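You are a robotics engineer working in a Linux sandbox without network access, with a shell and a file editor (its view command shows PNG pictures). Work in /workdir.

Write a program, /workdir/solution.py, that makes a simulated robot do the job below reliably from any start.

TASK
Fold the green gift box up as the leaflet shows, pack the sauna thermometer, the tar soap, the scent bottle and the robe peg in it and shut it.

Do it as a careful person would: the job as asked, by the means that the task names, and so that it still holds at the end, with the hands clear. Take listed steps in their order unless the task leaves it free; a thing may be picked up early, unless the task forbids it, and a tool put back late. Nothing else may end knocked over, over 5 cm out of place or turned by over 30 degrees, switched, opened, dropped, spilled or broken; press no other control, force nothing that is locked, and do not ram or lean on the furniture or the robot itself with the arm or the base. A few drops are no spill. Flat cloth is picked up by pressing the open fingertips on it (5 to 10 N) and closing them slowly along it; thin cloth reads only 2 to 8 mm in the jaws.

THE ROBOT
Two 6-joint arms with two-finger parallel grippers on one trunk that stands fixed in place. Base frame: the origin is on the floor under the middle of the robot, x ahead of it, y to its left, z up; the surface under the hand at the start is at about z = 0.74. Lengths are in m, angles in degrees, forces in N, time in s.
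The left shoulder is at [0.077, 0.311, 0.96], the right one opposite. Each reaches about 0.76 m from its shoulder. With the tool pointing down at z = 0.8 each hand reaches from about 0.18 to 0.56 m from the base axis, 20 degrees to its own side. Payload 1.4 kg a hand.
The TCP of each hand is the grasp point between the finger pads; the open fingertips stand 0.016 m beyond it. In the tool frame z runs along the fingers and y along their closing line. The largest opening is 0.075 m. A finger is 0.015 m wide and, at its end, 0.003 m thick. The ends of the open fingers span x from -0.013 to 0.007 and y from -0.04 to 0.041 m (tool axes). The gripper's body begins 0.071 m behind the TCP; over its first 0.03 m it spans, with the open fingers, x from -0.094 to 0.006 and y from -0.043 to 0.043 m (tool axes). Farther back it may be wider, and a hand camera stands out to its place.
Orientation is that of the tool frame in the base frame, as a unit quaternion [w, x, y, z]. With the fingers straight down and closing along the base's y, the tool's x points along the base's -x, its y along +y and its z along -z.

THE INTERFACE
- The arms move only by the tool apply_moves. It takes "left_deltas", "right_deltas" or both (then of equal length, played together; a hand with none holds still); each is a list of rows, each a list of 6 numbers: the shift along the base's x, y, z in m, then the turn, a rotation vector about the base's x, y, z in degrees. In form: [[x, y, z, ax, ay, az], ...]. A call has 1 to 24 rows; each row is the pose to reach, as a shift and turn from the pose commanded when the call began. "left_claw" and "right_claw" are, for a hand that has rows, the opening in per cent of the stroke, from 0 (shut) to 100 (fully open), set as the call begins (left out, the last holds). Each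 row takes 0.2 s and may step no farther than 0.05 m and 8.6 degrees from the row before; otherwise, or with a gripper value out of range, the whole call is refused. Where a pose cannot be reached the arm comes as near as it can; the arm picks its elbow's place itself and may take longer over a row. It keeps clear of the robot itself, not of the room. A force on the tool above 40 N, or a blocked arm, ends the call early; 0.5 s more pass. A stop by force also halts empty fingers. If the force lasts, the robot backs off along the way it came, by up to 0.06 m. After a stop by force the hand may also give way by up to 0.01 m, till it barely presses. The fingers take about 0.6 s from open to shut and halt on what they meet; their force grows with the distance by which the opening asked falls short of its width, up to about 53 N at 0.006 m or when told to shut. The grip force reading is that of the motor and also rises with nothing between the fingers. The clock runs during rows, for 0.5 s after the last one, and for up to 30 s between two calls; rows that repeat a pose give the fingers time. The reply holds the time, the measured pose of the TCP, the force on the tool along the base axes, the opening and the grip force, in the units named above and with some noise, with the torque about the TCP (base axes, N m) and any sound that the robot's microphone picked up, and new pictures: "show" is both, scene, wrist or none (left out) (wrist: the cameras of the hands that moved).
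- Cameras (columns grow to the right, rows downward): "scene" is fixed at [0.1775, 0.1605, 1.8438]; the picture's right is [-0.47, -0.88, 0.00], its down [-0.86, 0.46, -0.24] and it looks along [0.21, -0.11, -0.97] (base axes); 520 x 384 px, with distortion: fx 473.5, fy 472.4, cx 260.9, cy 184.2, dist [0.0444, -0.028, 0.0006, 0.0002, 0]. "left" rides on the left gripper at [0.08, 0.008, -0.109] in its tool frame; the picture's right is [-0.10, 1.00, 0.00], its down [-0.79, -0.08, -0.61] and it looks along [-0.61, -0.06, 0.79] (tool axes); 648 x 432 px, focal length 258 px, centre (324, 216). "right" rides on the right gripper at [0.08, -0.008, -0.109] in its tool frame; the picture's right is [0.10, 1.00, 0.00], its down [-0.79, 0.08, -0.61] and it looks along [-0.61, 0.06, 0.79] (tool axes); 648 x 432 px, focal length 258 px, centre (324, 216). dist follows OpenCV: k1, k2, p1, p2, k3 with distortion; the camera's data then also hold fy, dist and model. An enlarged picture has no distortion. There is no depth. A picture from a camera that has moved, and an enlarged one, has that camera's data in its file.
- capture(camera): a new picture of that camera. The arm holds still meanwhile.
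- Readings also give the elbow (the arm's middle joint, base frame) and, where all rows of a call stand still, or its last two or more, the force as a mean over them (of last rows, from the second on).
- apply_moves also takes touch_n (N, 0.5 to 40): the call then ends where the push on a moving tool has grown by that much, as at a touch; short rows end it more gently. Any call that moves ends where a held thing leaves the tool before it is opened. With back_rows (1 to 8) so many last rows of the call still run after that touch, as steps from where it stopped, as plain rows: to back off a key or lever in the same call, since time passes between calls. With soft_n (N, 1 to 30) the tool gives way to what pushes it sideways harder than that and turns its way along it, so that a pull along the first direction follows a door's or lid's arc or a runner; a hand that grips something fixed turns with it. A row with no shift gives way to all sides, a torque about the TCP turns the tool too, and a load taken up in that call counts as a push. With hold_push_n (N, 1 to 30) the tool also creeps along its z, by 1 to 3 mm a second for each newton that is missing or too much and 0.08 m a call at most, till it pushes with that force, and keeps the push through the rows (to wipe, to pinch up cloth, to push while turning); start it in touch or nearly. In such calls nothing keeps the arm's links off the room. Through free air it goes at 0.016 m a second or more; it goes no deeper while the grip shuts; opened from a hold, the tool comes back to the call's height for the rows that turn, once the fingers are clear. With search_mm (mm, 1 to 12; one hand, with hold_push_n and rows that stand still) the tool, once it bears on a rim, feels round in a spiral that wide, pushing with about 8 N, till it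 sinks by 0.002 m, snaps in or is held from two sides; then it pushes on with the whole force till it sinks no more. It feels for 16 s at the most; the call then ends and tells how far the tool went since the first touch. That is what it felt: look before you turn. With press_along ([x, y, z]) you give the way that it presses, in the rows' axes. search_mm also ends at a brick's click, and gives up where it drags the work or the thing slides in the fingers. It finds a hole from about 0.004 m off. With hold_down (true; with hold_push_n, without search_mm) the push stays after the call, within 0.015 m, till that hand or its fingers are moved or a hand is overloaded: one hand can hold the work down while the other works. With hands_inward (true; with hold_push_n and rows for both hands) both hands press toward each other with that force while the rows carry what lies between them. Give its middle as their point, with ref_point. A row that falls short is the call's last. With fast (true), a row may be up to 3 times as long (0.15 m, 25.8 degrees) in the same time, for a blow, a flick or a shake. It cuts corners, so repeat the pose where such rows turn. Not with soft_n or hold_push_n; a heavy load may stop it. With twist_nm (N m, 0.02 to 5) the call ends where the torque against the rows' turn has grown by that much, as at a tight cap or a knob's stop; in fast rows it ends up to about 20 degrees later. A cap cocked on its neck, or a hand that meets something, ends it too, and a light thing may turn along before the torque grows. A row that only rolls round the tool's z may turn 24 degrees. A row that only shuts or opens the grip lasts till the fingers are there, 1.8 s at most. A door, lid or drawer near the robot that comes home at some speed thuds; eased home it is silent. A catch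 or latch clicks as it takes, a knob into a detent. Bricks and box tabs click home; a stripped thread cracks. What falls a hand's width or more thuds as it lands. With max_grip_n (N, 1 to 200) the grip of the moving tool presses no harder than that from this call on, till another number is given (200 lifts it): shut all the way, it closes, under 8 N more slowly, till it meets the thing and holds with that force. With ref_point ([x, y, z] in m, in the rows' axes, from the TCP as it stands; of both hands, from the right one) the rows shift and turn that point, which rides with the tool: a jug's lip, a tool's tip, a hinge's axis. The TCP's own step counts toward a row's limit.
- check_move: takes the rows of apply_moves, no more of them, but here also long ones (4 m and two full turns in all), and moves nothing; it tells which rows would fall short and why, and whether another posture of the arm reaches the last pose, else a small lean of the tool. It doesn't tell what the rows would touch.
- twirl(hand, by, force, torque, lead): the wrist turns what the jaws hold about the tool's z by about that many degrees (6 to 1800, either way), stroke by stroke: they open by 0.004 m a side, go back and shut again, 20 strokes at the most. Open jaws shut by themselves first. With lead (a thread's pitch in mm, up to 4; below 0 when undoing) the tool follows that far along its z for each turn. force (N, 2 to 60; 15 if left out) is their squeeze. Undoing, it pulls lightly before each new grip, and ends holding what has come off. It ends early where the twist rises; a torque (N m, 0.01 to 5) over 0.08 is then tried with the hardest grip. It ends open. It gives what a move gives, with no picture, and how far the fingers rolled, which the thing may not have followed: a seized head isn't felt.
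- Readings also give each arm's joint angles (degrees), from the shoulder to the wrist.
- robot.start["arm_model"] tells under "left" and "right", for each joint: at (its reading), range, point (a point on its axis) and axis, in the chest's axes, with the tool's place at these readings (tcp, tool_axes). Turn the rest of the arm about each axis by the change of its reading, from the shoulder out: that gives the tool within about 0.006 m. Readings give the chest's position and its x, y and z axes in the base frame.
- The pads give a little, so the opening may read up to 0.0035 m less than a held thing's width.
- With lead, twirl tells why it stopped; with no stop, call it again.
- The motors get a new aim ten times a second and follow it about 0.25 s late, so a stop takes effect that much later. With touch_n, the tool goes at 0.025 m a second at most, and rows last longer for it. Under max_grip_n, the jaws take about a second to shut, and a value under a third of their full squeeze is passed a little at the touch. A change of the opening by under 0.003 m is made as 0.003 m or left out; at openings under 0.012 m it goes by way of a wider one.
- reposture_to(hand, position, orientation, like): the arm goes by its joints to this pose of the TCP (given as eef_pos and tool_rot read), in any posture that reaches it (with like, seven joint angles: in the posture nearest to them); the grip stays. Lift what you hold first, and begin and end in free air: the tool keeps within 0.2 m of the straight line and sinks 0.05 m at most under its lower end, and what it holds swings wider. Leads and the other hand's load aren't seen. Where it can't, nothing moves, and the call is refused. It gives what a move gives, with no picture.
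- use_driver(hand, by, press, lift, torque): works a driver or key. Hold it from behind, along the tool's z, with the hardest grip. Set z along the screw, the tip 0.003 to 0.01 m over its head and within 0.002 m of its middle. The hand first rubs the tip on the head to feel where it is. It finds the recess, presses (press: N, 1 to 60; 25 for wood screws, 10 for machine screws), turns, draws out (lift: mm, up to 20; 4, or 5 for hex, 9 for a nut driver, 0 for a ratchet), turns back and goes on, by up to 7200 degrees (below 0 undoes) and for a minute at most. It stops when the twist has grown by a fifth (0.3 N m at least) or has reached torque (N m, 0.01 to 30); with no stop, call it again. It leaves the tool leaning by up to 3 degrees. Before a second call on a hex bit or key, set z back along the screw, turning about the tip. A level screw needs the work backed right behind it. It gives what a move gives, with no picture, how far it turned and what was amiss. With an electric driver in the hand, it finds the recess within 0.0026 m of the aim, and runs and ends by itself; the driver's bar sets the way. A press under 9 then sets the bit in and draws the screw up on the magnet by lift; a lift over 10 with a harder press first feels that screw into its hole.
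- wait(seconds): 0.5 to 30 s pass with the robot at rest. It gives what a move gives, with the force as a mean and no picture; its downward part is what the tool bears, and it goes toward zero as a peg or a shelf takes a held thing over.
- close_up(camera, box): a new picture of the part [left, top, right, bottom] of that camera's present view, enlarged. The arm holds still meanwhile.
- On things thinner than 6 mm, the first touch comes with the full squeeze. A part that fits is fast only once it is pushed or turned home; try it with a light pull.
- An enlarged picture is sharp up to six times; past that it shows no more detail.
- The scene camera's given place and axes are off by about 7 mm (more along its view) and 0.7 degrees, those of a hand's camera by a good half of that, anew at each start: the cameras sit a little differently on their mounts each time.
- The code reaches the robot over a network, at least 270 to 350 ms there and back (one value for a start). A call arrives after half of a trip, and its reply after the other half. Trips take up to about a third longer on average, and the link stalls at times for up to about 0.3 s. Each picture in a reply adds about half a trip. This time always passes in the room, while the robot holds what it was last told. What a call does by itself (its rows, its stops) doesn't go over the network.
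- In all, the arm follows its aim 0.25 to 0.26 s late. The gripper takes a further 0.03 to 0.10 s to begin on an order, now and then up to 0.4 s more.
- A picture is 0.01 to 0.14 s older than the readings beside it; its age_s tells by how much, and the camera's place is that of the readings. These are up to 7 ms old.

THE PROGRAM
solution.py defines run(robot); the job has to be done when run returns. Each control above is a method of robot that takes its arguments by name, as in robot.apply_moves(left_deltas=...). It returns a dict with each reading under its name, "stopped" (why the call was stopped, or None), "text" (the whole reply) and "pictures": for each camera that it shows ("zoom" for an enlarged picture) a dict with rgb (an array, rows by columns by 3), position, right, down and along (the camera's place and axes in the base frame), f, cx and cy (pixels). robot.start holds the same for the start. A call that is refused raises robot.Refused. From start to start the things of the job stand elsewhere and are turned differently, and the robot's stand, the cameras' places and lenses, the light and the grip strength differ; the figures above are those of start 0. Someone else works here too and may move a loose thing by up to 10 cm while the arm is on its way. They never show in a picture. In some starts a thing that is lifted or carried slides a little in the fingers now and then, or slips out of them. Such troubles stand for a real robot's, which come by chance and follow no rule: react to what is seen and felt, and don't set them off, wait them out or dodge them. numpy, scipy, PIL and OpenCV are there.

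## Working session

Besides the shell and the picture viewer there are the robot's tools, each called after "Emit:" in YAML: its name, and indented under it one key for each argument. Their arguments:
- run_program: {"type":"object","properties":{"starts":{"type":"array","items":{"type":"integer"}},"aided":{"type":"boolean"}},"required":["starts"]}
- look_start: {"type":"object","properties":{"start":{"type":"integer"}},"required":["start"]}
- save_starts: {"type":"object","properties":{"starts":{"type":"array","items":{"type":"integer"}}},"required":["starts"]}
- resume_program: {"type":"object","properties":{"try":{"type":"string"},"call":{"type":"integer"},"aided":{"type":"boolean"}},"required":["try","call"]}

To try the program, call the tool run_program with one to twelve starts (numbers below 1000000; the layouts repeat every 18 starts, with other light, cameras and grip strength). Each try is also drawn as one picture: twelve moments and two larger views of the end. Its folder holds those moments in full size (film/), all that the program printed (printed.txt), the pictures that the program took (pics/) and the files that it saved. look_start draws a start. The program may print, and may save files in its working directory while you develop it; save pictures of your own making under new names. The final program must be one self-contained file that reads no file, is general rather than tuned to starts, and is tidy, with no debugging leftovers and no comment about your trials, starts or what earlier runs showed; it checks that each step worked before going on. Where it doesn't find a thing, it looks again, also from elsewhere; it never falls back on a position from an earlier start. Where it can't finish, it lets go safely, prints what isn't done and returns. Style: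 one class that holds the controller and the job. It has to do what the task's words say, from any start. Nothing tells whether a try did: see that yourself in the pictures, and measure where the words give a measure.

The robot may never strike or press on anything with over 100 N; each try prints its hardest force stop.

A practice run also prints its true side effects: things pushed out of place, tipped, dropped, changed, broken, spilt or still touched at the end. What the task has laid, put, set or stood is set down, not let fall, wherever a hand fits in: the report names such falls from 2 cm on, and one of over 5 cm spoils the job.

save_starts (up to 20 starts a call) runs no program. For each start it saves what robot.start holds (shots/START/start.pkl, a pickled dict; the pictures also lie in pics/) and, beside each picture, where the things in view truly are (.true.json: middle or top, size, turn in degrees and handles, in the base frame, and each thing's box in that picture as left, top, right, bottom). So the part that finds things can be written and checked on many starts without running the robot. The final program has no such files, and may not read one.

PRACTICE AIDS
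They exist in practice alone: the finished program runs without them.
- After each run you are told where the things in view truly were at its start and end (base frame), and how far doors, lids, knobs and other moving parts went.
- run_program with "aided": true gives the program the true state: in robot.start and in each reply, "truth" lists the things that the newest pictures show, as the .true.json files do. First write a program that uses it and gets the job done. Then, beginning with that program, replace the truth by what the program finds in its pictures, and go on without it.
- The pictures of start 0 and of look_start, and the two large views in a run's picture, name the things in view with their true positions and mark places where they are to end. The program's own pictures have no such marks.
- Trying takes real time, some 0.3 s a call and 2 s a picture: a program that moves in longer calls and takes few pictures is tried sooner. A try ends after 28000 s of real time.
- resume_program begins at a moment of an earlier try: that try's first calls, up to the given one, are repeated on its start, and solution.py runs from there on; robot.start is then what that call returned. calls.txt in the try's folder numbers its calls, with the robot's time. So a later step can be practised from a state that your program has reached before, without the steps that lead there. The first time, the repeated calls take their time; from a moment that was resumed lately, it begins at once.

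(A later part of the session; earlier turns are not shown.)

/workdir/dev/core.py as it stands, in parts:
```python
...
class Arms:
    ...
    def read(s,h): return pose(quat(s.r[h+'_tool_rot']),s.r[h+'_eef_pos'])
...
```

Emit:
run_program:
  starts: [280,281,282,283,284,285,286,287,291,305]
  aided: true

```text
start 280: the program ran to its end; ended at 1377 s after 569 calls; force stops 0; side effects: none; picture: runs/127_start280/film.png
truly, at the start (base frame, m): green gift box middle [0.371, -0.048, 0.741], turned -178.0 degrees; sauna thermometer middle [0.454, 0.31, 0.752], turned 174.0 degrees; green gift box inside top [0.371, -0.05, 0.743], turned -178.0 degrees; tar soap middle [0.556, 0.216, 0.752], turned -146.0 degrees; scent bottle middle [0.398, -0.431, 0.752], turned -150.0 degrees; robe peg middle [0.629, -0.374, 0.755], turned -124.0 degrees; green gift box lid middle [0.378, -0.254, 0.741], turned to 0.0 degrees (shut 90.0, open 0.0); green gift box back wall middle [0.375, -0.154, 0.741], turned to -0.0 degrees (shut 90.0, open 0.0); green gift box right lid wing middle [0.263, -0.262, 0.741], turned to 0.0 degrees (shut 90.0, open 0.0); green gift box right back ear middle [0.249, -0.158, 0.741], turned to 0.0 degrees (shut 90.0, open 0.0); green gift box inner wall middle [0.365, 0.112, 0.741], turned to -0.0 degrees (shut 90.0, open 0.0); green gift box wall top middle [0.366, 0.085, 0.741], turned to -0.0 degrees (shut 90.0, open 0.0); green gift box front wall middle [0.367, 0.058, 0.741], turned to -0.0 degrees (shut 90.0, open 0.0); green gift box right front ear middle [0.241, 0.055, 0.741], turned to -0.0 degrees (shut 90.0, open 0.0); green gift box lid flap middle [0.382, -0.35, 0.741], turned to 0.0 degrees (shut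 90.0, open 0.0); green gift box left lid wing middle [0.494, -0.253, 0.741], turned to 0.0 degrees (shut 90.0, open 0.0)
truly, at the end (base frame, m): green gift box middle [0.36, 0.006, 0.741], turned -179.0 degrees; green gift box inside top [0.36, 0.004, 0.743], turned -179.0 degrees; green gift box wall top middle [0.359, 0.085, 0.79], turned to 88.9 degrees (shut 90.0, open 0.0); green gift box front wall middle [0.359, 0.088, 0.766], turned to 89.5 degrees (shut 90.0, open 0.0); green gift box back wall middle [0.361, -0.076, 0.766], turned to 87.5 degrees (shut 90.0, open 0.0); green gift box inner wall middle [0.359, 0.081, 0.766], turned to 91.7 degrees (shut 90.0, open 0.0); green gift box lid flap middle [0.359, 0.077, 0.764], turned to 83.5 degrees (shut 90.0, open 0.0); green gift box lid middle [0.36, -0.001, 0.787], turned to 94.6 degrees (shut 90.0, open 0.0)
truly, parts that move: green gift box lid turns from 90 (shut) to 0 (open) degrees: 0 at the start, -0.5 to 94.9 on the way, 94.6 at the end; green gift box back wall turns from 90 (shut) to 0 (open) degrees: -0 at the start, -1.3 to 90.6 on the way, 87.5 at the end; green gift box right lid wing turns from 90 (shut) to 0 (open) degrees: 0 at the start, 0 to 169.4 on the way, 97.1 at the end; green gift box right back ear turns from 90 (shut) to 0 (open) degrees: 0 at the start, -77.2 to 163.2 on the way, 89.5 at the end; green gift box inner wall turns from 90 (shut) to 0 (open) degrees: -0 at the start, -0.1 to 110.3 on the way, 91.7 at the end; green gift box wall top turns from 90 (shut) to 0 (open) degrees: -0 at the start, -0.3 to 97.6 on the way, 88.9 at the end; green gift box front wall turns from 90 (shut) to 0 (open) degrees: -0 at the start, -1.4 to 90.6 on the way, 89.5 at the end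; green gift box right front ear turns from 90 (shut) to 0 (open) degrees: -0 at the start, -77.3 to 161.4 on the way, 89.6 at the end

start 281: the program ran to its end; ended at 1358 s after 569 calls; force stops 1, the hardest at 40 N; side effects: none; picture: runs/127_start281/film.png
truly, at the start (base frame, m): green gift box middle [0.365, -0.073, 0.741], turned 163.0 degrees; sauna thermometer middle [0.505, 0.329, 0.752], turned 37.0 degrees; green gift box inside top [0.364, -0.075, 0.743], turned 163.0 degrees; tar soap middle [0.295, 0.256, 0.752], turned -58.0 degrees; scent bottle middle [0.448, -0.431, 0.752], turned -119.0 degrees; robe peg middle [0.493, -0.339, 0.755], turned 128.0 degrees; green gift box right front ear middle [0.275, 0.066, 0.741], turned to -0.0 degrees (shut 90.0, open 0.0); green gift box wall top middle [0.403, 0.055, 0.741], turned to -0.0 degrees (shut 90.0, open 0.0); green gift box front wall middle [0.395, 0.029, 0.741], turned to -0.0 degrees (shut 90.0, open 0.0); green gift box inner wall middle [0.41, 0.081, 0.741], turned to -0.0 degrees (shut 90.0, open 0.0); green gift box right side middle [0.244, -0.037, 0.741], turned to 0.0 degrees (shut 90.0, open 0.0); green gift box lid middle [0.306, -0.271, 0.741], turned to 0.0 degrees (shut 90.0, open 0.0); green gift box back wall middle [0.334, -0.174, 0.741], turned to -0.0 degrees (shut 90.0, open 0.0); green gift box left front ear middle [0.516, -0.006, 0.741], turned to -0.0 degrees (shut 90.0, open 0.0); green gift box left lid wing middle [0.416, -0.306, 0.741], turned to 0.0 degrees (shut 90.0, open 0.0); green gift box right lid wing middle [0.194, -0.241, 0.741], turned to 0.0 degrees (shut 90.0, open 0.0)
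truly, at the end (base frame, m): green gift box middle [0.345, 0.005, 0.741], turned -178.0 degrees; green gift box inside top [0.345, 0.003, 0.743], turned -178.0 degrees; green gift box wall top middle [0.342, 0.083, 0.79], turned to 90.0 degrees (shut 90.0, open 0.0); green gift box back wall middle [0.347, -0.078, 0.766], turned to 87.5 degrees (shut 90.0, open 0.0); green gift box front wall middle [0.342, 0.087, 0.766], turned to 89.5 degrees (shut 90.0, open 0.0); green gift box inner wall middle [0.342, 0.08, 0.766], turned to 90.6 degrees (shut 90.0, open 0.0); green gift box lid flap middle [0.342, 0.076, 0.764], turned to 83.4 degrees (shut 90.0, open 0.0); green gift box left front ear middle [0.414, 0.086, 0.765], turned to 89.6 degrees (shut 90.0, open 0.0); green gift box lid middle [0.345, -0.002, 0.787], turned to 94.6 degrees (shut 90.0, open 0.0)
truly, parts that move: green gift box right front ear turns from 90 (shut) to 0 (open) degrees: -0 at the start, -77.5 to 160.1 on the way, 89.6 at the end; green gift box wall top turns from 90 (shut) to 0 (open) degrees: -0 at the start, -0.3 to 97.9 on the way, 90 at the end; green gift box front wall turns from 90 (shut) to 0 (open) degrees: -0 at the start, -1.4 to 90.7 on the way, 89.5 at the end; green gift box inner wall turns from 90 (shut) to 0 (open) degrees: -0 at the start, -0 to 108.9 on the way, 90.6 at the end; green gift box right side turns from 90 (shut) to 0 (open) degrees: 0 at the start, 0 to 160.6 on the way, 91.4 at the end; green gift box lid turns from 90 (shut) to 0 (open) degrees: 0 at the start, -0.5 to 94.9 on the way, 94.6 at the end; green gift box back wall turns from 90 (shut) to 0 (open) degrees: -0 at the start, -1.5 to 90.5 on the way, 87.5 at the end; green gift box left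 front ear turns from 90 (shut) to 0 (open) degrees: -0 at the start, -75 to 164.9 on the way, 89.6 at the end

start 282: the program ran to its end; ended at 1284 s after 543 calls; force stops 0; side effects: none; picture: runs/127_start282/film.png
truly, at the start (base frame, m): green gift box middle [0.404, 0.191, 0.741], turned -172.0 degrees; sauna thermometer middle [0.599, 0.398, 0.752], turned 109.0 degrees; green gift box inside top [0.404, 0.189, 0.743], turned -172.0 degrees; tar soap middle [0.409, 0.433, 0.752], turned -102.0 degrees; scent bottle middle [0.44, -0.223, 0.752], turned 104.0 degrees; robe peg middle [0.558, -0.327, 0.755], turned 171.0 degrees; green gift box right lid wing middle [0.318, -0.033, 0.741], turned to 0.0 degrees (shut 90.0, open 0.0); green gift box right front ear middle [0.265, 0.28, 0.741], turned to -0.0 degrees (shut 90.0, open 0.0); green gift box right side middle [0.28, 0.174, 0.741], turned to 0.0 degrees (shut 90.0, open 0.0); green gift box front wall middle [0.39, 0.295, 0.741], turned to -0.0 degrees (shut 90.0, open 0.0); green gift box wall top middle [0.386, 0.323, 0.741], turned to -0.0 degrees (shut 90.0, open 0.0); green gift box right back ear middle [0.294, 0.069, 0.741], turned to 0.0 degrees (shut 90.0, open 0.0); green gift box inner wall middle [0.383, 0.349, 0.741], turned to -0.0 degrees (shut 90.0, open 0.0); green gift box lid middle [0.432, -0.014, 0.741], turned to 0.0 degrees (shut 90.0, open 0.0); green gift box back wall middle [0.419, 0.086, 0.741], turned to -0.0 degrees (shut 90.0, open 0.0); green gift box lid flap middle [0.445, -0.109, 0.741], turned to 0.0 degrees (shut 90.0, open 0.0)
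truly, at the end (base frame, m): green gift box wall top middle [0.371, 0.08, 0.79], turned to 89.3 degrees (shut 90.0, open 0.0); green gift box front wall middle [0.371, 0.083, 0.766], turned to 89.5 degrees (shut 90.0, open 0.0); green gift box back wall middle [0.366, -0.081, 0.766], turned to 87.5 degrees (shut 90.0, open 0.0); green gift box inner wall middle [0.371, 0.077, 0.766], turned to 91.2 degrees (shut 90.0, open 0.0); green gift box lid flap middle [0.37, 0.072, 0.764], turned to 83.6 degrees (shut 90.0, open 0.0); green gift box lid middle [0.368, -0.006, 0.787], turned to 94.5 degrees (shut 90.0, open 0.0)
truly, parts that move: green gift box right lid wing turns from 90 (shut) to 0 (open) degrees: 0 at the start, 0 to 159.7 on the way, 91.5 at the end; green gift box right front ear turns from 90 (shut) to 0 (open) degrees: -0 at the start, -72.5 to 165 on the way, 89.6 at the end; green gift box right side turns from 90 (shut) to 0 (open) degrees: 0 at the start, 0 to 159.1 on the way, 91.4 at the end; green gift box front wall turns from 90 (shut) to 0 (open) degrees: -0 at the start, -0.1 to 90.6 on the way, 89.5 at the end; green gift box wall top turns from 90 (shut) to 0 (open) degrees: -0 at the start, -0.2 to 96.8 on the way, 89.3 at the end; green gift box right back ear turns from 90 (shut) to 0 (open) degrees: 0 at the start, -72.4 to 161.2 on the way, 89.5 at the end; green gift box inner wall turns from 90 (shut) to 0 (open) degrees: -0 at the start, -0.3 to 108.9 on the way, 91.2 at the end; green gift box lid turns from 90 (shut) to 0 (open) degrees: 0 at the start, -0.4 to 94.9 on the way, 94.5 at the end

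start 283: the program ran to its end; ended at 1478 s after 614 calls; force stops 0; side effects: none; picture: runs/127_start283/film.png
truly, at the start (base frame, m): green gift box middle [0.316, -0.011, 0.741], turned 172.0 degrees; sauna thermometer middle [0.388, 0.331, 0.752], turned 103.0 degrees; green gift box inside top [0.316, -0.013, 0.743], turned 172.0 degrees; tar soap middle [0.252, 0.268, 0.752], turned -169.0 degrees; scent bottle middle [0.36, -0.403, 0.752], turned -164.0 degrees; robe peg middle [0.615, -0.389, 0.755], turned 8.0 degrees; green gift box front wall middle [0.332, 0.093, 0.741], turned to -0.0 degrees (shut 90.0, open 0.0); green gift box wall top middle [0.335, 0.12, 0.741], turned to -0.0 degrees (shut 90.0, open 0.0); green gift box inner wall middle [0.339, 0.147, 0.741], turned to -0.0 degrees (shut 90.0, open 0.0); green gift box right front ear middle [0.208, 0.113, 0.741], turned to -0.0 degrees (shut 90.0, open 0.0); green gift box back wall middle [0.301, -0.116, 0.741], turned to -0.0 degrees (shut 90.0, open 0.0); green gift box lid middle [0.287, -0.216, 0.741], turned to 0.0 degrees (shut 90.0, open 0.0); green gift box left front ear middle [0.456, 0.077, 0.741], turned to -0.0 degrees (shut 90.0, open 0.0); green gift box right side middle [0.192, 0.006, 0.741], turned to 0.0 degrees (shut 90.0, open 0.0); green gift box left side middle [0.441, -0.029, 0.741], turned to 0.0 degrees (shut 90.0, open 0.0); green gift box left lid wing middle [0.401, -0.235, 0.741], turned to 0.0 degrees (shut 90.0, open 0.0)
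truly, at the end (base frame, m): green gift box middle [0.348, 0.001, 0.741], turned -180.0 degrees; green gift box inside top [0.348, -0.001, 0.743], turned -180.0 degrees; green gift box wall top middle [0.348, 0.079, 0.79], turned to 89.6 degrees (shut 90.0, open 0.0); green gift box front wall middle [0.348, 0.083, 0.766], turned to 89.4 degrees (shut 90.0, open 0.0); green gift box back wall middle [0.348, -0.082, 0.766], turned to 87.5 degrees (shut 90.0, open 0.0); green gift box inner wall middle [0.348, 0.076, 0.766], turned to 90.2 degrees (shut 90.0, open 0.0); green gift box lid flap middle [0.348, 0.071, 0.765], turned to 84.8 degrees (shut 90.0, open 0.0); green gift box lid middle [0.348, -0.006, 0.787], turned to 94.3 degrees (shut 90.0, open 0.0); gift tag pack middle [0.705, 0.48, 0.76], turned -81.0 degrees
truly, parts that move: green gift box front wall turns from 90 (shut) to 0 (open) degrees: -0 at the start, -0.9 to 90.6 on the way, 89.4 at the end; green gift box wall top turns from 90 (shut) to 0 (open) degrees: -0 at the start, -0.3 to 98 on the way, 89.6 at the end; green gift box inner wall turns from 90 (shut) to 0 (open) degrees: -0 at the start, -0 to 107.8 on the way, 90.2 at the end; green gift box right front ear turns from 90 (shut) to 0 (open) degrees: -0 at the start, -77.1 to 160.2 on the way, 89.6 at the end; green gift box back wall turns from 90 (shut) to 0 (open) degrees: -0 at the start, -1.5 to 90.6 on the way, 87.5 at the end; green gift box lid turns from 90 (shut) to 0 (open) degrees: 0 at the start, -0.3 to 94.9 on the way, 94.3 at the end; green gift box left front ear turns from 90 (shut) to 0 (open) degrees: -0 at the start, -74.4 to 163.6 on the way, 89.6 at the end; green gift box right side turns from 90 (shut) to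 0 (open) degrees: 0 at the start, 0 to 160.4 on the way, 91.5 at the end

start 284: the program ran to its end; ended at 1356 s after 561 calls; force stops 2, the hardest at 40 N; side effects: none; picture: runs/127_start284/film.png
truly, at the start (base frame, m): green gift box middle [0.365, -0.029, 0.741], turned -174.0 degrees; sauna thermometer middle [0.694, 0.162, 0.752], turned 120.0 degrees; green gift box inside top [0.365, -0.031, 0.743], turned -174.0 degrees; tar soap middle [0.257, 0.306, 0.752], turned -16.0 degrees; scent bottle middle [0.486, -0.429, 0.752], turned 154.0 degrees; robe peg middle [0.285, -0.439, 0.755], turned 101.0 degrees; green gift box back wall middle [0.376, -0.134, 0.741], turned to 0.0 degrees (shut 90.0, open 0.0); green gift box lid middle [0.386, -0.234, 0.742], turned to -0.0 degrees (shut 90.0, open 0.0); green gift box right lid wing middle [0.272, -0.25, 0.741], turned to 0.0 degrees (shut 90.0, open 0.0); green gift box right back ear middle [0.251, -0.147, 0.741], turned to 0.0 degrees (shut 90.0, open 0.0); green gift box right front ear middle [0.229, 0.064, 0.742], turned to 0.0 degrees (shut 90.0, open 0.0); green gift box front wall middle [0.354, 0.076, 0.742], turned to 0.0 degrees (shut 90.0, open 0.0); green gift box lid flap middle [0.396, -0.33, 0.742], turned to 0.0 degrees (shut 90.0, open 0.0); green gift box wall top middle [0.351, 0.103, 0.742], turned to 0.0 degrees (shut 90.0, open 0.0); green gift box left lid wing middle [0.501, -0.225, 0.742], turned to 0.0 degrees (shut 90.0, open 0.0); green gift box right side middle [0.24, -0.042, 0.741], turned to 0.0 degrees (shut 90.0, open 0.0)
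truly, at the end (base frame, m): green gift box middle [0.351, 0.001, 0.741], turned 180.0 degrees; green gift box inside top [0.351, -0.001, 0.743], turned 180.0 degrees; green gift box wall top middle [0.351, 0.079, 0.79], turned to 88.8 degrees (shut 90.0, open 0.0); green gift box front wall middle [0.351, 0.083, 0.766], turned to 89.5 degrees (shut 90.0, open 0.0); green gift box inner wall middle [0.351, 0.076, 0.766], turned to 91.7 degrees (shut 90.0, open 0.0); green gift box back wall middle [0.35, -0.082, 0.766], turned to 87.5 degrees (shut 90.0, open 0.0); green gift box lid flap middle [0.351, 0.072, 0.765], turned to 84.0 degrees (shut 90.0, open 0.0)
truly, parts that move: green gift box back wall turns from 90 (shut) to 0 (open) degrees: 0 at the start, -1.4 to 90.6 on the way, 87.5 at the end; green gift box lid turns from 90 (shut) to 0 (open) degrees: -0 at the start, -0.5 to 94.5 on the way, 94.2 at the end; green gift box right lid wing turns from 90 (shut) to 0 (open) degrees: 0 at the start, 0 to 168.2 on the way, 96.7 at the end; green gift box right back ear turns from 90 (shut) to 0 (open) degrees: 0 at the start, -77.6 to 163.1 on the way, 89.5 at the end; green gift box right front ear turns from 90 (shut) to 0 (open) degrees: 0 at the start, -77.6 to 160 on the way, 89.6 at the end; green gift box front wall turns from 90 (shut) to 0 (open) degrees: 0 at the start, -1 to 90.6 on the way, 89.5 at the end; green gift box lid flap turns from 90 (shut) to 0 (open) degrees: 0 at the start, 0 to 118 on the way, 84 at the end; green gift box wall top turns from 90 (shut) to 0 (open) degrees: 0 at the start, -0.3 to 97.7 on the way, 88.8 at the end

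start 285: the program ran to its end; ended at 1186 s after 496 calls; force stops 0; side effects: none; picture: runs/127_start285/film.png
truly, at the start (base frame, m): green gift box middle [0.414, 0.114, 0.741], turned 165.0 degrees; sauna thermometer middle [0.652, 0.414, 0.752], turned 158.0 degrees; green gift box inside top [0.413, 0.112, 0.743], turned 165.0 degrees; tar soap middle [0.616, 0.229, 0.752], turned 102.0 degrees; scent bottle middle [0.526, -0.253, 0.752], turned 172.0 degrees; robe peg middle [0.484, -0.328, 0.755], turned 115.0 degrees; green gift box right front ear middle [0.321, 0.25, 0.741], turned to -0.0 degrees (shut 90.0, open 0.0); green gift box lid middle [0.36, -0.085, 0.741], turned to 0.0 degrees (shut 90.0, open 0.0); green gift box lid flap middle [0.335, -0.178, 0.741], turned to 0.0 degrees (shut 90.0, open 0.0); green gift box right lid wing middle [0.248, -0.058, 0.741], turned to 0.0 degrees (shut 90.0, open 0.0); green gift box front wall middle [0.441, 0.216, 0.741], turned to -0.0 degrees (shut 90.0, open 0.0); green gift box wall top middle [0.448, 0.242, 0.741], turned to -0.0 degrees (shut 90.0, open 0.0); green gift box right side middle [0.293, 0.146, 0.741], turned to 0.0 degrees (shut 90.0, open 0.0); green gift box inner wall middle [0.455, 0.268, 0.741], turned to -0.0 degrees (shut 90.0, open 0.0); green gift box back wall middle [0.386, 0.012, 0.741], turned to -0.0 degrees (shut 90.0, open 0.0); green gift box left lid wing middle [0.471, -0.118, 0.741], turned to 0.0 degrees (shut 90.0, open 0.0)
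truly, at the end (base frame, m): green gift box middle [0.391, 0.236, 0.742], turned 180.0 degrees; sauna thermometer middle [0.652, 0.414, 0.752], turned 158.0 degrees; green gift box inside top [0.391, 0.234, 0.743], turned 180.0 degrees; tar soap middle [0.44, 0.424, 0.752], turned 18.0 degrees; robe peg middle [0.474, -0.412, 0.755], turned 129.0 degrees; green gift box wall top middle [0.391, 0.314, 0.79], turned to 86.1 degrees (shut 90.0, open 0.0); green gift box inner wall middle [0.391, 0.31, 0.766], turned to 93.0 degrees (shut 90.0, open 0.0); green gift box front wall middle [0.391, 0.317, 0.766], turned to 89.4 degrees (shut 90.0, open 0.0); green gift box lid flap middle [0.388, -0.067, 0.742], turned to 0.3 degrees (shut 90.0, open 0.0); green gift box lid middle [0.389, 0.029, 0.741], turned to 0.0 degrees (shut 90.0, open 0.0); green gift box right side middle [0.29, 0.236, 0.766], turned to 91.4 degrees (shut 90.0, open 0.0); green gift box left side middle [0.492, 0.235, 0.766], turned to 90.6 degrees (shut 90.0, open 0.0); green gift box left lid wing middle [0.483, 0.025, 0.76], turned to 97.6 degrees (shut 90.0, open 0.0); green gift box right lid wing middle [0.288, 0.027, 0.76], turned to 77.5 degrees (shut 90.0, open 0.0); green gift box right back ear middle [0.316, 0.158, 0.765], turned to 89.9 degrees (shut 90.0, open 0.0); green gift box left back ear middle [0.464, 0.156, 0.765], turned to 88.8 degrees (shut 90.0, open 0.0)
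truly, parts that move: green gift box right front ear turns from 90 (shut) to 0 (open) degrees: -0 at the start, -75.8 to 162.7 on the way, 89.6 at the end; green gift box lid turns from 90 (shut) to 0 (open) degrees: 0 at the start, -0.2 to 1.2 on the way, 0 at the end; green gift box lid flap turns from 90 (shut) to 0 (open) degrees: 0 at the start, 0 to 0.3 on the way, 0.3 at the end; green gift box right lid wing turns from 90 (shut) to 0 (open) degrees: 0 at the start, 0 to 158.8 on the way, 77.5 at the end; green gift box front wall turns from 90 (shut) to 0 (open) degrees: -0 at the start, -1 to 90.6 on the way, 89.4 at the end; green gift box wall top turns from 90 (shut) to 0 (open) degrees: -0 at the start, -0.3 to 97.8 on the way, 86.1 at the end; green gift box right side turns from 90 (shut) to 0 (open) degrees: 0 at the start, 0 to 160.1 on the way, 91.4 at the end; green gift box inner wall turns from 90 (shut) to 0 (open) degrees: -0 at the start, -0.2 to 108.7 on the way, 93 at the end
sol.Unfinished: the near wing is not folded up

start 286: the program ran to its end; ended at 1336 s after 555 calls; force stops 0; side effects: none; picture: runs/127_start286/film.png
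truly, at the start (base frame, m): green gift box middle [0.424, -0.039, 0.741], turned 161.0 degrees; sauna thermometer middle [0.564, 0.272, 0.752], turned 8.0 degrees; green gift box inside top [0.424, -0.041, 0.743], turned 161.0 degrees; tar soap middle [0.442, 0.314, 0.752], turned -45.0 degrees; scent bottle middle [0.527, -0.314, 0.752], turned -89.0 degrees; robe peg middle [0.3, -0.457, 0.755], turned -117.0 degrees; green gift box right front ear middle [0.339, 0.103, 0.741], turned to -0.0 degrees (shut 90.0, open 0.0); green gift box right side middle [0.305, 0.001, 0.741], turned to 0.0 degrees (shut 90.0, open 0.0); green gift box front wall middle [0.458, 0.061, 0.741], turned to -0.0 degrees (shut 90.0, open 0.0); green gift box wall top middle [0.466, 0.087, 0.741], turned to -0.0 degrees (shut 90.0, open 0.0); green gift box inner wall middle [0.475, 0.113, 0.741], turned to -0.0 degrees (shut 90.0, open 0.0); green gift box right back ear middle [0.272, -0.099, 0.741], turned to 0.0 degrees (shut 90.0, open 0.0); green gift box lid flap middle [0.328, -0.326, 0.741], turned to 0.0 degrees (shut 90.0, open 0.0); green gift box back wall middle [0.39, -0.139, 0.741], turned to -0.0 degrees (shut 90.0, open 0.0); green gift box left front ear middle [0.577, 0.023, 0.741], turned to -0.0 degrees (shut 90.0, open 0.0); green gift box left side middle [0.543, -0.079, 0.741], turned to 0.0 degrees (shut 90.0, open 0.0)
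truly, at the end (base frame, m): green gift box middle [0.366, 0.003, 0.741], turned -180.0 degrees; green gift box wall top middle [0.366, 0.082, 0.79], turned to 88.7 degrees (shut 90.0, open 0.0); green gift box front wall middle [0.366, 0.085, 0.766], turned to 89.5 degrees (shut 90.0, open 0.0); green gift box back wall middle [0.367, -0.079, 0.766], turned to 87.5 degrees (shut 90.0, open 0.0); green gift box inner wall middle [0.366, 0.079, 0.766], turned to 91.8 degrees (shut 90.0, open 0.0); green gift box lid flap middle [0.366, 0.074, 0.764], turned to 83.5 degrees (shut 90.0, open 0.0); green gift box lid middle [0.366, -0.004, 0.787], turned to 94.6 degrees (shut 90.0, open 0.0)
truly, parts that move: green gift box right front ear turns from 90 (shut) to 0 (open) degrees: -0 at the start, -76.8 to 163.5 on the way, 89.6 at the end; green gift box right side turns from 90 (shut) to 0 (open) degrees: 0 at the start, 0 to 160.4 on the way, 90.7 at the end; green gift box front wall turns from 90 (shut) to 0 (open) degrees: -0 at the start, -0.6 to 90.6 on the way, 89.5 at the end; green gift box wall top turns from 90 (shut) to 0 (open) degrees: -0 at the start, -0.3 to 97.9 on the way, 88.7 at the end; green gift box inner wall turns from 90 (shut) to 0 (open) degrees: -0 at the start, -0.5 to 109.5 on the way, 91.8 at the end; green gift box right back ear turns from 90 (shut) to 0 (open) degrees: 0 at the start, -76.8 to 163.9 on the way, 89.5 at the end; green gift box lid flap turns from 90 (shut) to 0 (open) degrees: 0 at the start, 0 to 119.5 on the way, 83.5 at the end; green gift box back wall turns from 90 (shut) to 0 (open) degrees: -0 at the start, -1.5 to 90.6 on the way, 87.5 at the end

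start 287: the program ran to its end; ended at 1567 s after 634 calls; force stops 1, the hardest at 40 N; side effects: none; picture: runs/127_start287/film.png
truly, at the start (base frame, m): green gift box middle [0.257, 0.26, 0.741], turned -121.0 degrees; sauna thermometer middle [0.057, 0.525, 0.752], turned 85.0 degrees; green gift box inside top [0.258, 0.259, 0.743], turned -121.0 degrees; tar soap middle [0.196, 0.553, 0.752], turned -101.0 degrees; scent bottle middle [0.358, -0.057, 0.752], turned 43.0 degrees; robe peg middle [0.501, -0.034, 0.755], turned 138.0 degrees; green gift box right back ear middle [0.283, 0.099, 0.741], turned to 0.0 degrees (shut 90.0, open 0.0); green gift box right lid wing middle [0.378, 0.054, 0.741], turned to 0.0 degrees (shut 90.0, open 0.0); green gift box right side middle [0.193, 0.152, 0.741], turned to 0.0 degrees (shut 90.0, open 0.0); green gift box back wall middle [0.348, 0.206, 0.741], turned to -0.0 degrees (shut 90.0, open 0.0); green gift box lid middle [0.434, 0.155, 0.741], turned to 0.0 degrees (shut 90.0, open 0.0); green gift box left side middle [0.321, 0.368, 0.741], turned to 0.0 degrees (shut 90.0, open 0.0); green gift box front wall middle [0.166, 0.314, 0.741], turned to -0.0 degrees (shut 90.0, open 0.0); green gift box wall top middle [0.143, 0.328, 0.741], turned to -0.0 degrees (shut 90.0, open 0.0); green gift box left front ear middle [0.229, 0.423, 0.741], turned to -0.0 degrees (shut 90.0, open 0.0); green gift box left back ear middle [0.412, 0.314, 0.741], turned to 0.0 degrees (shut 90.0, open 0.0)
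truly, at the end (base frame, m): green gift box middle [0.342, 0.003, 0.741], turned -180.0 degrees; green gift box inside top [0.342, 0.001, 0.743], turned -180.0 degrees; leaflet middle [0.483, 0.5, 0.873], turned -47.0 degrees; green gift box wall top middle [0.342, 0.082, 0.789], turned to 94.8 degrees (shut 90.0, open 0.0); green gift box front wall middle [0.342, 0.085, 0.766], turned to 89.4 degrees (shut 90.0, open 0.0); green gift box back wall middle [0.343, -0.08, 0.766], turned to 87.6 degrees (shut 90.0, open 0.0); green gift box inner wall middle [0.342, 0.078, 0.765], turned to 84.3 degrees (shut 90.0, open 0.0); green gift box lid flap middle [0.342, 0.073, 0.764], turned to 85.0 degrees (shut 90.0, open 0.0); green gift box left front ear middle [0.413, 0.082, 0.765], turned to 89.6 degrees (shut 90.0, open 0.0); green gift box left back ear middle [0.417, -0.075, 0.765], turned to 89.5 degrees (shut 90.0, open 0.0); green gift box lid middle [0.342, -0.004, 0.786], turned to 94.7 degrees (shut 90.0, open 0.0)
truly, parts that move: green gift box right back ear turns from 90 (shut) to 0 (open) degrees: 0 at the start, -77.6 to 162 on the way, 89.5 at the end; green gift box right lid wing turns from 90 (shut) to 0 (open) degrees: 0 at the start, 0 to 172 on the way, 98.9 at the end; green gift box right side turns from 90 (shut) to 0 (open) degrees: 0 at the start, 0 to 160.6 on the way, 91.5 at the end; green gift box back wall turns from 90 (shut) to 0 (open) degrees: -0 at the start, -1.5 to 90.5 on the way, 87.6 at the end; green gift box lid turns from 90 (shut) to 0 (open) degrees: 0 at the start, -0.5 to 94.9 on the way, 94.7 at the end; green gift box left side turns from 90 (shut) to 0 (open) degrees: 0 at the start, 0 to 160.1 on the way, 91.4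 at the end; green gift box front wall turns from 90 (shut) to 0 (open) degrees: -0 at the start, -1 to 90.7 on the way, 89.4 at the end; green gift box wall top turns from 90 (shut) to 0 (open) degrees: -0 at the start, -0.3 to 98.1 on the way, 94.8 at the end

start 291: the program ran to its end; ended at 1604 s after 658 calls; force stops 0; side effects: none; picture: runs/127_start291/film.png
truly, at the start (base frame, m): green gift box middle [0.283, 0.064, 0.741], turned 171.0 degrees; sauna thermometer middle [0.444, 0.355, 0.752], turned -81.0 degrees; green gift box inside top [0.283, 0.063, 0.743], turned 171.0 degrees; tar soap middle [0.264, 0.345, 0.752], turned 167.0 degrees; scent bottle middle [0.508, -0.36, 0.752], turned 28.0 degrees; robe peg middle [0.347, -0.393, 0.755], turned -178.0 degrees; green gift box front wall middle [0.299, 0.169, 0.741], turned to -0.0 degrees (shut 90.0, open 0.0); green gift box wall top middle [0.303, 0.196, 0.741], turned to -0.0 degrees (shut 90.0, open 0.0); green gift box inner wall middle [0.307, 0.223, 0.741], turned to -0.0 degrees (shut 90.0, open 0.0); green gift box left front ear middle [0.423, 0.152, 0.741], turned to -0.0 degrees (shut 90.0, open 0.0); green gift box left side middle [0.407, 0.046, 0.741], turned to 0.0 degrees (shut 90.0, open 0.0); green gift box lid middle [0.252, -0.14, 0.741], turned to 0.0 degrees (shut 90.0, open 0.0); green gift box left lid wing middle [0.366, -0.16, 0.741], turned to 0.0 degrees (shut 90.0, open 0.0); green gift box right front ear middle [0.175, 0.189, 0.741], turned to -0.0 degrees (shut 90.0, open 0.0); green gift box back wall middle [0.267, -0.04, 0.741], turned to -0.0 degrees (shut 90.0, open 0.0); green gift box left back ear middle [0.391, -0.058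, 0.741], turned to 0.0 degrees (shut 90.0, open 0.0)
truly, at the end (base frame, m): green gift box middle [0.357, 0.004, 0.741], turned 180.0 degrees; green gift box inside top [0.357, 0.003, 0.743], turned 180.0 degrees; green gift box wall top middle [0.357, 0.083, 0.79], turned to 88.9 degrees (shut 90.0, open 0.0); green gift box front wall middle [0.357, 0.086, 0.766], turned to 89.4 degrees (shut 90.0, open 0.0); green gift box inner wall middle [0.357, 0.079, 0.766], turned to 90.5 degrees (shut 90.0, open 0.0); green gift box back wall middle [0.356, -0.078, 0.766], turned to 87.5 degrees (shut 90.0, open 0.0); green gift box lid flap middle [0.357, 0.075, 0.767], turned to 85.8 degrees (shut 90.0, open 0.0); green gift box left back ear middle [0.43, -0.074, 0.765], turned to 89.5 degrees (shut 90.0, open 0.0); green gift box lid middle [0.357, -0.003, 0.788], turned to 93.6 degrees (shut 90.0, open 0.0)
truly, parts that move: green gift box front wall turns from 90 (shut) to 0 (open) degrees: -0 at the start, -0.8 to 90.6 on the way, 89.4 at the end; green gift box wall top turns from 90 (shut) to 0 (open) degrees: -0 at the start, -0.3 to 98 on the way, 88.9 at the end; green gift box inner wall turns from 90 (shut) to 0 (open) degrees: -0 at the start, -0.2 to 112.6 on the way, 90.5 at the end; green gift box left front ear turns from 90 (shut) to 0 (open) degrees: -0 at the start, -75.9 to 161.6 on the way, 89.6 at the end; green gift box left side turns from 90 (shut) to 0 (open) degrees: 0 at the start, 0 to 160.2 on the way, 91.2 at the end; green gift box lid turns from 90 (shut) to 0 (open) degrees: 0 at the start, -0.4 to 94.9 on the way, 93.6 at the end; green gift box left lid wing turns from 90 (shut) to 0 (open) degrees: 0 at the start, 0 to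 172 on the way, 101 at the end; green gift box right front ear turns from 90 (shut) to 0 (open) degrees: -0 at the start, -75.9 to 163.5 on the way, 89.6 at the end

start 305: the program ran to its end; ended at 1492 s after 619 calls; force stops 0; side effects: none; picture: runs/127_start305/film.png
truly, at the start (base frame, m): green gift box middle [0.257, 0.26, 0.741], turned -121.0 degrees; green gift box inside top [0.258, 0.259, 0.743], turned -121.0 degrees; tar soap middle [0.196, 0.553, 0.752], turned -101.0 degrees; scent bottle middle [0.358, -0.057, 0.752], turned 43.0 degrees; robe peg middle [0.501, -0.034, 0.755], turned 138.0 degrees; green gift box left front ear middle [0.229, 0.423, 0.741], turned to -0.0 degrees (shut 90.0, open 0.0); green gift box left side middle [0.321, 0.368, 0.741], turned to 0.0 degrees (shut 90.0, open 0.0); green gift box right back ear middle [0.283, 0.099, 0.741], turned to 0.0 degrees (shut 90.0, open 0.0); green gift box right lid wing middle [0.378, 0.054, 0.741], turned to 0.0 degrees (shut 90.0, open 0.0); leaflet middle [0.483, 0.5, 0.873], turned -47.0 degrees; green gift box right side middle [0.193, 0.152, 0.741], turned to 0.0 degrees (shut 90.0, open 0.0); green gift box front wall middle [0.166, 0.314, 0.741], turned to -0.0 degrees (shut 90.0, open 0.0); green gift box left back ear middle [0.412, 0.314, 0.741], turned to 0.0 degrees (shut 90.0, open 0.0); green gift box wall top middle [0.143, 0.328, 0.741], turned to -0.0 degrees (shut 90.0, open 0.0); green gift box inner wall middle [0.119, 0.342, 0.741], turned to -0.0 degrees (shut 90.0, open 0.0); green gift box back wall middle [0.348, 0.206, 0.741], turned to -0.0 degrees (shut 90.0, open 0.0)
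truly, at the end (base frame, m): green gift box middle [0.344, 0.016, 0.741], turned -179.0 degrees; leaflet middle [0.483, 0.5, 0.873], turned -47.0 degrees; green gift box wall top middle [0.343, 0.094, 0.789], turned to 93.8 degrees (shut 90.0, open 0.0); green gift box front wall middle [0.343, 0.098, 0.766], turned to 89.4 degrees (shut 90.0, open 0.0); green gift box inner wall middle [0.343, 0.091, 0.765], turned to 85.3 degrees (shut 90.0, open 0.0); green gift box lid flap middle [0.343, 0.086, 0.763], turned to 84.8 degrees (shut 90.0, open 0.0); green gift box back wall middle [0.345, -0.067, 0.766], turned to 87.6 degrees (shut 90.0, open 0.0); green gift box left back ear middle [0.419, -0.062, 0.765], turned to 89.5 degrees (shut 90.0, open 0.0); green gift box lid middle [0.344, 0.009, 0.786], turned to 94.8 degrees (shut 90.0, open 0.0); green gift box right side middle [0.243, 0.015, 0.766], turned to 91.6 degrees (shut 90.0, open 0.0); green gift box right lid wing middle [0.249, 0.01, 0.768], turned to 97.6 degrees (shut 90.0, open 0.0)
truly, parts that move: green gift box left front ear turns from 90 (shut) to 0 (open) degrees: -0 at the start, -76.3 to 162.5 on the way, 89.6 at the end; green gift box left side turns from 90 (shut) to 0 (open) degrees: 0 at the start, 0 to 160.2 on the way, 91.6 at the end; green gift box right back ear turns from 90 (shut) to 0 (open) degrees: 0 at the start, -78.5 to 160 on the way, 89.5 at the end; green gift box right lid wing turns from 90 (shut) to 0 (open) degrees: 0 at the start, 0 to 170.6 on the way, 97.6 at the end; green gift box right side turns from 90 (shut) to 0 (open) degrees: 0 at the start, 0 to 160.9 on the way, 91.6 at the end; green gift box front wall turns from 90 (shut) to 0 (open) degrees: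 -0 at the start, -0.8 to 90.6 on the way, 89.4 at the end; green gift box left back ear turns from 90 (shut) to 0 (open) degrees: 0 at the start, -76.2 to 163 on the way, 89.5 at the end; green gift box wall top turns from 90 (shut) to 0 (open) degrees: -0 at the start, -0.3 to 97.9 on the way, 93.8 at the end
```

```bash
cd /workdir; tools/sm 127 | cut -c1-230; n=$(grep "MARK s8" runs/127_start285/log.txt | sed 's/\[\([0-9]*\) .*/\1/'); W=120 tools/wl 127_start285 $n $((n+75))
```

```text
== 127_start280 s0@64 s1@114 s2@118 s3@150 s4@186 s5@229 s6@270 s7@331 s8@367 s9@402 s10@425 s11@435 s12@455 s13@474 s14@493 s15@530 s16@564 s17@568 s18@569 end@569 
== 127_start281 s0@62 s1@107 s2@111 s3@151 s4@186 s5@229 s6@270 s7@331 s8@367 s9@416 s10@439 s11@449 s12@471 s13@491 s14@510 s15@530 s16@564 s17@568 s18@569 end@569 
[381 920s] TROUBLE stopped in row 2 (right hand): the force on the tool passed its limit at 40 N (the readings are from after the stop) | fold:1577>nip:1495>send:614
== 127_start282 s0@65 s1@80 s2@83 s3@123 s4@158 s5@201 s6@242 s7@303 s8@339 s9@374 s10@397 s11@407 s12@445 s13@465 s14@484 s15@504 s16@538 s17@542 s18@543 end@543 
== 127_start283 s0@68 s1@113 s2@117 s3@157 s4@193 s5@236 s6@277 s7@338 s8@374 s9@409 s10@432 s11@442 s12@461 s13@481 s14@500 s15@575 s16@609 s17@613 s18@614 end@614 
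== 127_start284 s0@64 s1@79 s2@82 s3@122 s4@158 s5@201 s6@242 s7@303 s8@339 s9@402 s10@425 s11@435 s12@465 s13@484 s14@503 s15@522 s16@556 s17@560 s18@561 end@561 
[353 867s] TROUBLE stopped in row 2 (right hand): the force on the tool passed its limit at 40 N (the readings are from after the stop) | fold:1577>nip:1495>send:614
[367 896s] TROUBLE stopped in row 2 (right hand): the force on the tool passed its limit at 40 N (the readings are from after the stop) | fold:1577>nip:1495>send:614
== 127_start285 s0@64 s1@109 s2@112 s3@152 s4@187 s5@230 s6@271 s7@332 s8@367 end@496 
sol.Unfinished: the near wing is not folded up
== 127_start286 s0@62 s1@111 s2@114 s3@154 s4@190 s5@233 s6@274 s7@335 s8@370 s9@405 s10@428 s11@438 s12@457 s13@477 s14@496 s15@516 s16@550 s17@554 s18@555 end@555 
== 127_start287 s0@65 s1@99 s2@102 s3@175 s4@211 s5@254 s6@295 s7@356 s8@392 s9@451 s10@484 s11@494 s12@535 s13@555 s14@575 s15@595 s16@629 s17@633 s18@634 end@634 
[416 1040s] TROUBLE stopped in row 7 (left hand): the force on the tool passed its limit at 40 N (the readings are from after the stop) | fold:1582>sweep:1541>step:1522>s
== 127_start291 s0@65 s1@125 s2@128 s3@169 s4@223 s5@276 s6@327 s7@388 s8@471 s9@506 s10@529 s11@539 s12@558 s13@577 s14@597 s15@619 s16@653 s17@657 s18@658 end@658 
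== 127_start305 s0@64 s1@98 s2@101 s3@174 s4@210 s5@253 s6@294 s7@355 s8@391 s9@426 s10@449 s11@459 s12@500 s13@520 s14@540 s15@560 s16@614 s17@618 s18@619 end@619 
367 889s] seen 0.349,0.231,180 e0,-0,0.2 fw=98
367 889s] MARK s8
369 895s] check err 4,-1,0.0
370 shif66 b[0 0] l[1 -1 1]w31F2
371 shif67 b[-1 0] l[2 -1 -1]w9F2
372 shif68 b[-38 3] l[0 0 -1]w9F4
373 shif70 b[-3 2] l[0 1 -1]w28F3
374 shif71 b[-3 2] l[0 0 1]w28F1
377 910s] seen 0.388,0.228,179 e1,-0,0.2 
380 nip:94 b[-1 0] r[-1 -2 0]w66F24
381 nip:95 b[0 0] r[2 -2 0]w64F24
382 nip:96 b[1 0] r[1 -2 0]w59F23
383 nip:98 nw=7 b[1 0] r[-3 0 -2]w43F17
384 nip:00 b[1 0] r[1 2 -1]w75F2
387 932s] seen 0.385,0.229,178 e1,-0,0.2 nw=7
390 swee40 b[-1 0] r[4 0 -1]w0F20
391 swee41 b[-1 0] l[2 -2 0]w75F11 r[6 -1 -2]w0F19
392 swee47 nw=20 b[-2 0] l[2 -3 0]w75F8 r[6 -1 -2]w0F19
393 swee47 nw=48 b[-4 0] l[19 -2 -5]w75F11 r[5 -1 -2]w0F19
394 swee51 nw=103 b[-9 0] l[3 -3 0]w31F3 r[2 -2 -1]w0F15
395 swee51 nw=141 b[-9 0] l[-1 -2 0]w31F5 r[1 -1 -1]w0F11
396 swee51 nw=158 b[-9 0] l[-1 -1 1]w30F6 r[1 -1 -1]w0F10
398 swee62 nw=92 b[-9 0] l[-1 1 -1]w30F3 r[1 0 -1]w0F10
399 swee64 b[-9 0] r[0 0 1]w0F2
402 966s] seen 0.393,0.229,177 e1,-1,0.3 nw=92
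405 shif66 b[-1 1] l[1 -1 0]w30F3
406 shif67 b[-1 0] l[2 -1 -1]w9F1
407 shif68 b[6 1] l[1 0 -1]w9F4
408 shif70 b[-2 1] l[1 0 -1]w28F4
409 shif71 b[-2 1] l[2 -2 0]w28F2
412 986s] seen 0.387,0.229,179 e0,-0,0.3 
415 swee40 b[0 0] r[1 0 -1]w0F18
416 swee41 nw=110 b[0 0] l[-3 -2 -4]w75F7 r[2 0 -1]w0F19
417 swee51 nw=92 b[-1 0] l[-19 -2 4]w31F3 r[1 -1 -1]w0F11
418 swee51 nw=85 b[-1 0] l[3 -12 -6]w30F7 r[0 0 -1]w0F10
420 swee62 nw=76 b[-1 0] l[0 -2 1]w31F3 r[1 0 -1]w0F8
421 swee64 b[-1 0] r[2 1 1]w0F3
424 1014s] seen 0.387,0.229,179 e0,-0,0.1 nw=76
427 swee40 b[-1 0] r[3 -1 -1]w0F19
428 swee41 nw=94 b[-1 0] l[-6 0 -3]w75F6 r[3 -1 -1]w0F18
429 swee51 nw=96 b[-1 0] l[-24 4 7]w31F4 r[3 -2 -1]w0F14
430 swee51 nw=82 b[-1 0] l[4 -8 -4]w30F9 r[2 0 -1]w0F12
432 swee62 nw=77 b[-1 0] l[0 0 0]w31F2 r[2 -1 -1]w0F9
433 swee64 b[-1 0] r[1 1 0]w0F4
436 1043s] seen 0.387,0.229,179 e1,-0,0.3 
439 swee40 b[-1 0] r[3 -2 -1]w0F19
440 swee41 nw=97 b[-1 0] l[-7 -1 0]w75F7 r[3 -2 -1]w0F17
441 swee51 nw=92 b[-1 0] l[-26 3 8]w30F3 r[3 -2 -1]w0F14
442 swee51 nw=83 b[-1 0] l[4 -9 -4]w30F10 r[2 -1 -1]w0F10
```

```bash
cd /workdir && python3 - <<'EOF'
import glob,re
for key,a,b in (('fs','s2','s3'),('ns','s3','s4'),('fw','s7','s8'),('nw','s8','s9'),('flap','s9','s10')):
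    out=[]
    for f in sorted(glob.glob('runs/12[247]_*/log.txt')):
        t=open(f).read(); t=t[t.find('MARK '+a+'\n'):]; t=t[:t.find('MARK '+b+'\n')] if 'MARK '+b+'\n' in t else t
        v=[int(x) for x in re.findall(r'seen .*? '+key+r'=(\d+)',t)]
        out.append('>'.join(str(x) for x in v if x>25))
    print(key,' '.join(out))
EOF
W=110 tools/wl 127_start291 415 471 | grep -v shif; W=150 tools/wl 127_start287 409 451 | grep -v "shif\|let_"; W=150 tools/wl 127_start283 500 575 | grep -v "shif\|let_\|carr\|set_"
```

```text
fs 92 90 90 90 90 89 91 90 89 90 90 90 91 90 90 90 90 90 90 92 90 90 88 90 90 89 89 93 90 93
ns 94 94 92 94 94 92 92 94 91 94 94 92 92 94 94 94 94 94 94 94 94 92 91 94 94 92 94 94 94 94
fw 100 98 98 99 95 95 99 97 98 99 96 100 100 95 96 95 96 99 97 101 96 97 95 95 97 98 98 100 92>80>80>102 98
nw 100 96 95 95 97 93 94 27>100 94 94 96 92 97 98 97 97 96 95 96 100 98 94 92 97 97 92>76 95 27>100 96 98
flap 57 57 55 57 57 59 57 56 56 58 58 59 55 56 56 57 58 56 58 62 58 56 56 58 57  56 58 61 61
415 swee51 fw=119 b[-1 0] l[1 0 0]w31F8 r[0 -2 2]w0F19
416 swee51 fw=150 b[-1 0] l[0 0 1]w31F8 r[-1 -1 2]w0F13
417 swee51 fw=157 b[-1 0] l[0 0 3]w31F6 r[0 -1 2]w0F13
419 swee62 fw=92 b[-1 0] l[0 -1 0]w30F5 r[0 -1 1]w0F10
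420 swee64 b[-1 0] r[0 -1 3]w0F3
423 1033s] seen 0.345,0.217,176 e1,-0,0.2 fw=92
426 swee40 b[-1 0] r[4 1 1]w0F22
427 swee41 fw=121 b[-1 0] l[9 0 -2]w75F8 r[3 2 1]w0F22
428 swee51 fw=92 b[0 0] l[40 -11 -12]w30F4 r[1 1 2]w0F16
429 swee51 b[0 0] l[22 -10 -4]w30F9 r[1 0 2]w0F12
431 swee62 fw=80 b[-1 0] l[1 0 2]w30F5 r[1 0 2]w0F10
432 swee64 b[-1 0] r[0 -1 3]w0F3
435 1064s] seen 0.344,0.218,176 e1,-0,0.2 fw=80
438 swee40 b[-1 0] r[4 -1 1]w0F23
439 swee41 fw=109 b[-1 0] l[12 -2 -3]w75F9 r[2 -2 2]w0F24
440 swee51 fw=150 b[0 0] l[22 -2 -5]w30F7 r[2 -2 2]w0F20
441 swee51 fw=92 b[0 0] l[16 -8 -4]w30F9 r[1 -1 2]w0F13
443 swee62 fw=78 b[0 0] l[-1 -2 1]w30F3 r[1 -1 2]w0F10
444 swee64 b[0 0] r[1 -1 3]w0F2
447 1095s] seen 0.344,0.218,176 e0,0,0.2 
450 swee40 b[-1 -1] r[1 0 1]w0F22
451 swee41 fw=106 b[-1 -1] l[12 -1 0]w75F7 r[1 0 2]w0F20
452 swee51 fw=122 b[0 -1] l[25 -6 -5]w30F3 r[0 0 2]w0F18
453 swee51 fw=92 b[0 -1] l[15 -7 -4]w29F9 r[1 -1 1]w0F12
455 swee62 fw=80 b[0 -1] l[2 0 0]w30F2 r[1 -1 1]w0F12
456 swee64 b[0 -1] r[-1 -2 4]w0F2
459 1126s] seen 0.344,0.219,176 e0,-0,0.2 fw=80
462 swee40 b[-1 0] r[3 1 1]w0F21
463 swee41 fw=109 b[-1 0] l[11 -1 -4]w75F9 r[2 0 1]w0F24
464 swee51 fw=150 b[0 0] l[19 -3 -5]w30F7 r[1 -1 2]w0F21
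465 swee51 fw=172 b[0 0] l[10 -2 1]w30F10 r[0 0 1]w0F13
467 swee62 fw=102 b[0 0] l[2 -2 2]w30F3 r[1 -1 2]w0F12
468 swee64 b[0 0] r[0 -2 3]w0F3
471 1157s] seen 0.344,0.220,176 e1,0,0.1 fw=102
471 1157s] MARK s8
409 nip:00 b[2 -2] r[0 1 0]w75F2
412 1028s] seen 0.382,0.230,179 e-1,1,0.1 nw=16(-4)
415 swee40 b[1 -1] r[3 2 -2]w0F20
416 1040s] TEXT ['stopped in row 7 (left hand): the force on the tool passed its limit at 40 N (the readings are from after the stop); the commanded p
416 swee41 b[1 -2] l[0 1 0]w75F2 r[0 0 0]w0F2
416 1040s] TROUBLE stopped in row 7 (left hand): the force on the tool passed its limit at 40 N (the readings are from after the stop); the commanded 
426 1058s] seen 0.382,0.229,179 e-1,2,0.1 
429 nip:94 b[1 -2] r[2 5 0]w66F23
430 nip:95 b[3 -2] r[4 4 0]w61F25
431 nip:96 b[4 -2] r[4 4 0]w57F24
432 nip:98 nw=59 b[3 -2] r[5 4 0]w46F20
433 nip:00 nw=27 b[1 -3] r[-1 0 -1]w75F3
436 1081s] seen 0.382,0.230,179 e-2,1,0.1 nw=27(-9)
439 swee40 b[2 -1] r[6 4 -1]w0F21
440 swee41 b[1 -1] l[-1 -1 2]w75F10 r[8 3 -2]w0F18
441 swee47 nw=51 b[1 -1] l[-6 0 4]w75F6 r[8 3 -2]w0F21
442 swee47 nw=81 b[1 -1] l[1 -1 -1]w75F9 r[7 3 -2]w0F21
443 swee51 nw=92 b[-8 -2] l[10 -5 -3]w30F3 r[5 2 -2]w0F15
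444 swee51 nw=126 b[-17 -3] l[1 -8 -2]w30F4 r[3 2 -2]w0F9
445 swee51 nw=172 b[-17 -3] l[-1 -6 -4]w30F10 r[2 2 -2]w0F9
447 swee62 nw=100 b[-17 -3] l[1 0 1]w30F2 r[2 2 -2]w0F9
448 swee64 b[-17 -3] r[-1 -1 2]w0F2
451 1116s] seen 0.400,0.232,176 e-1,1,0.0 nw=100
451 1116s] MARK s9
500 1212s] seen 0.349,0.001,180 e-1,1,0.2 
500 1212s] MARK s14
502 1218s] thing be peg 1 0.87 err -2,-4,-8 at 0.62,-0.39 tilt 0
504 1222s] thing be peg 1 0.84 err -2,-3,-8 at 0.62,-0.39 tilt 0
505 pull40 b[1 -1] r[3 -1 1]w0F6
506 pull41 b[1 -1] r[0 1 0]w0F2
508 1233s] thing be peg 1 0.87 err -1,-4,39 at 0.62,-0.40 tilt 0
511 1238s] seen 0.349,0.001,180 e-1,1,0.2 
513 1245s] thing be peg 1 0.84 err -1,-2,39 at 0.62,-0.40 tilt 0
515 1249s] thing be peg 1 0.81 err -1,-1,39 at 0.62,-0.40 tilt 0
516 pull40 b[1 -1] r[3 2 1]w0F7
517 pull41 b[1 -1] r[1 0 2]w0F3
519 1260s] thing be peg 1 0.25 
534 1284s] thing be peg 10 0.86 err 1,-7,39 at 0.61,-0.40 tilt 0
538 1298s] seen 0.349,0.001,180 e-1,1,0.1 
540 1304s] thing be peg 1 0.89 err 0,-5,39 at 0.62,-0.40 tilt 0
542 1308s] thing be peg 1 0.83 err -1,-4,39 at 0.62,-0.40 tilt 0
547 1319s] slip 0.65 [-3.6 0.9 0. ]
553 1330s] thing be peg 1 0.82 err 2,-4,85 at 0.45,-0.42 tilt 0
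556 1336s] seen 0.349,0.001,180 e-1,1,0.1 
558 1343s] thing be peg 1 0.84 err 3,-0,85 at 0.46,-0.42 tilt 0
560 1347s] thing be peg 1 0.80 err 3,0,85 at 0.46,-0.42 tilt 0
566 1362s] slip 0.7 [-0.3 -0.7 0. ]
572 1372s] thing be peg 1 0.93 err 1,2,56 at 0.34,0.03 tilt 0
575 1378s] seen 0.349,0.001,180 e-1,0,0.2 
575 1378s] MARK s15
```

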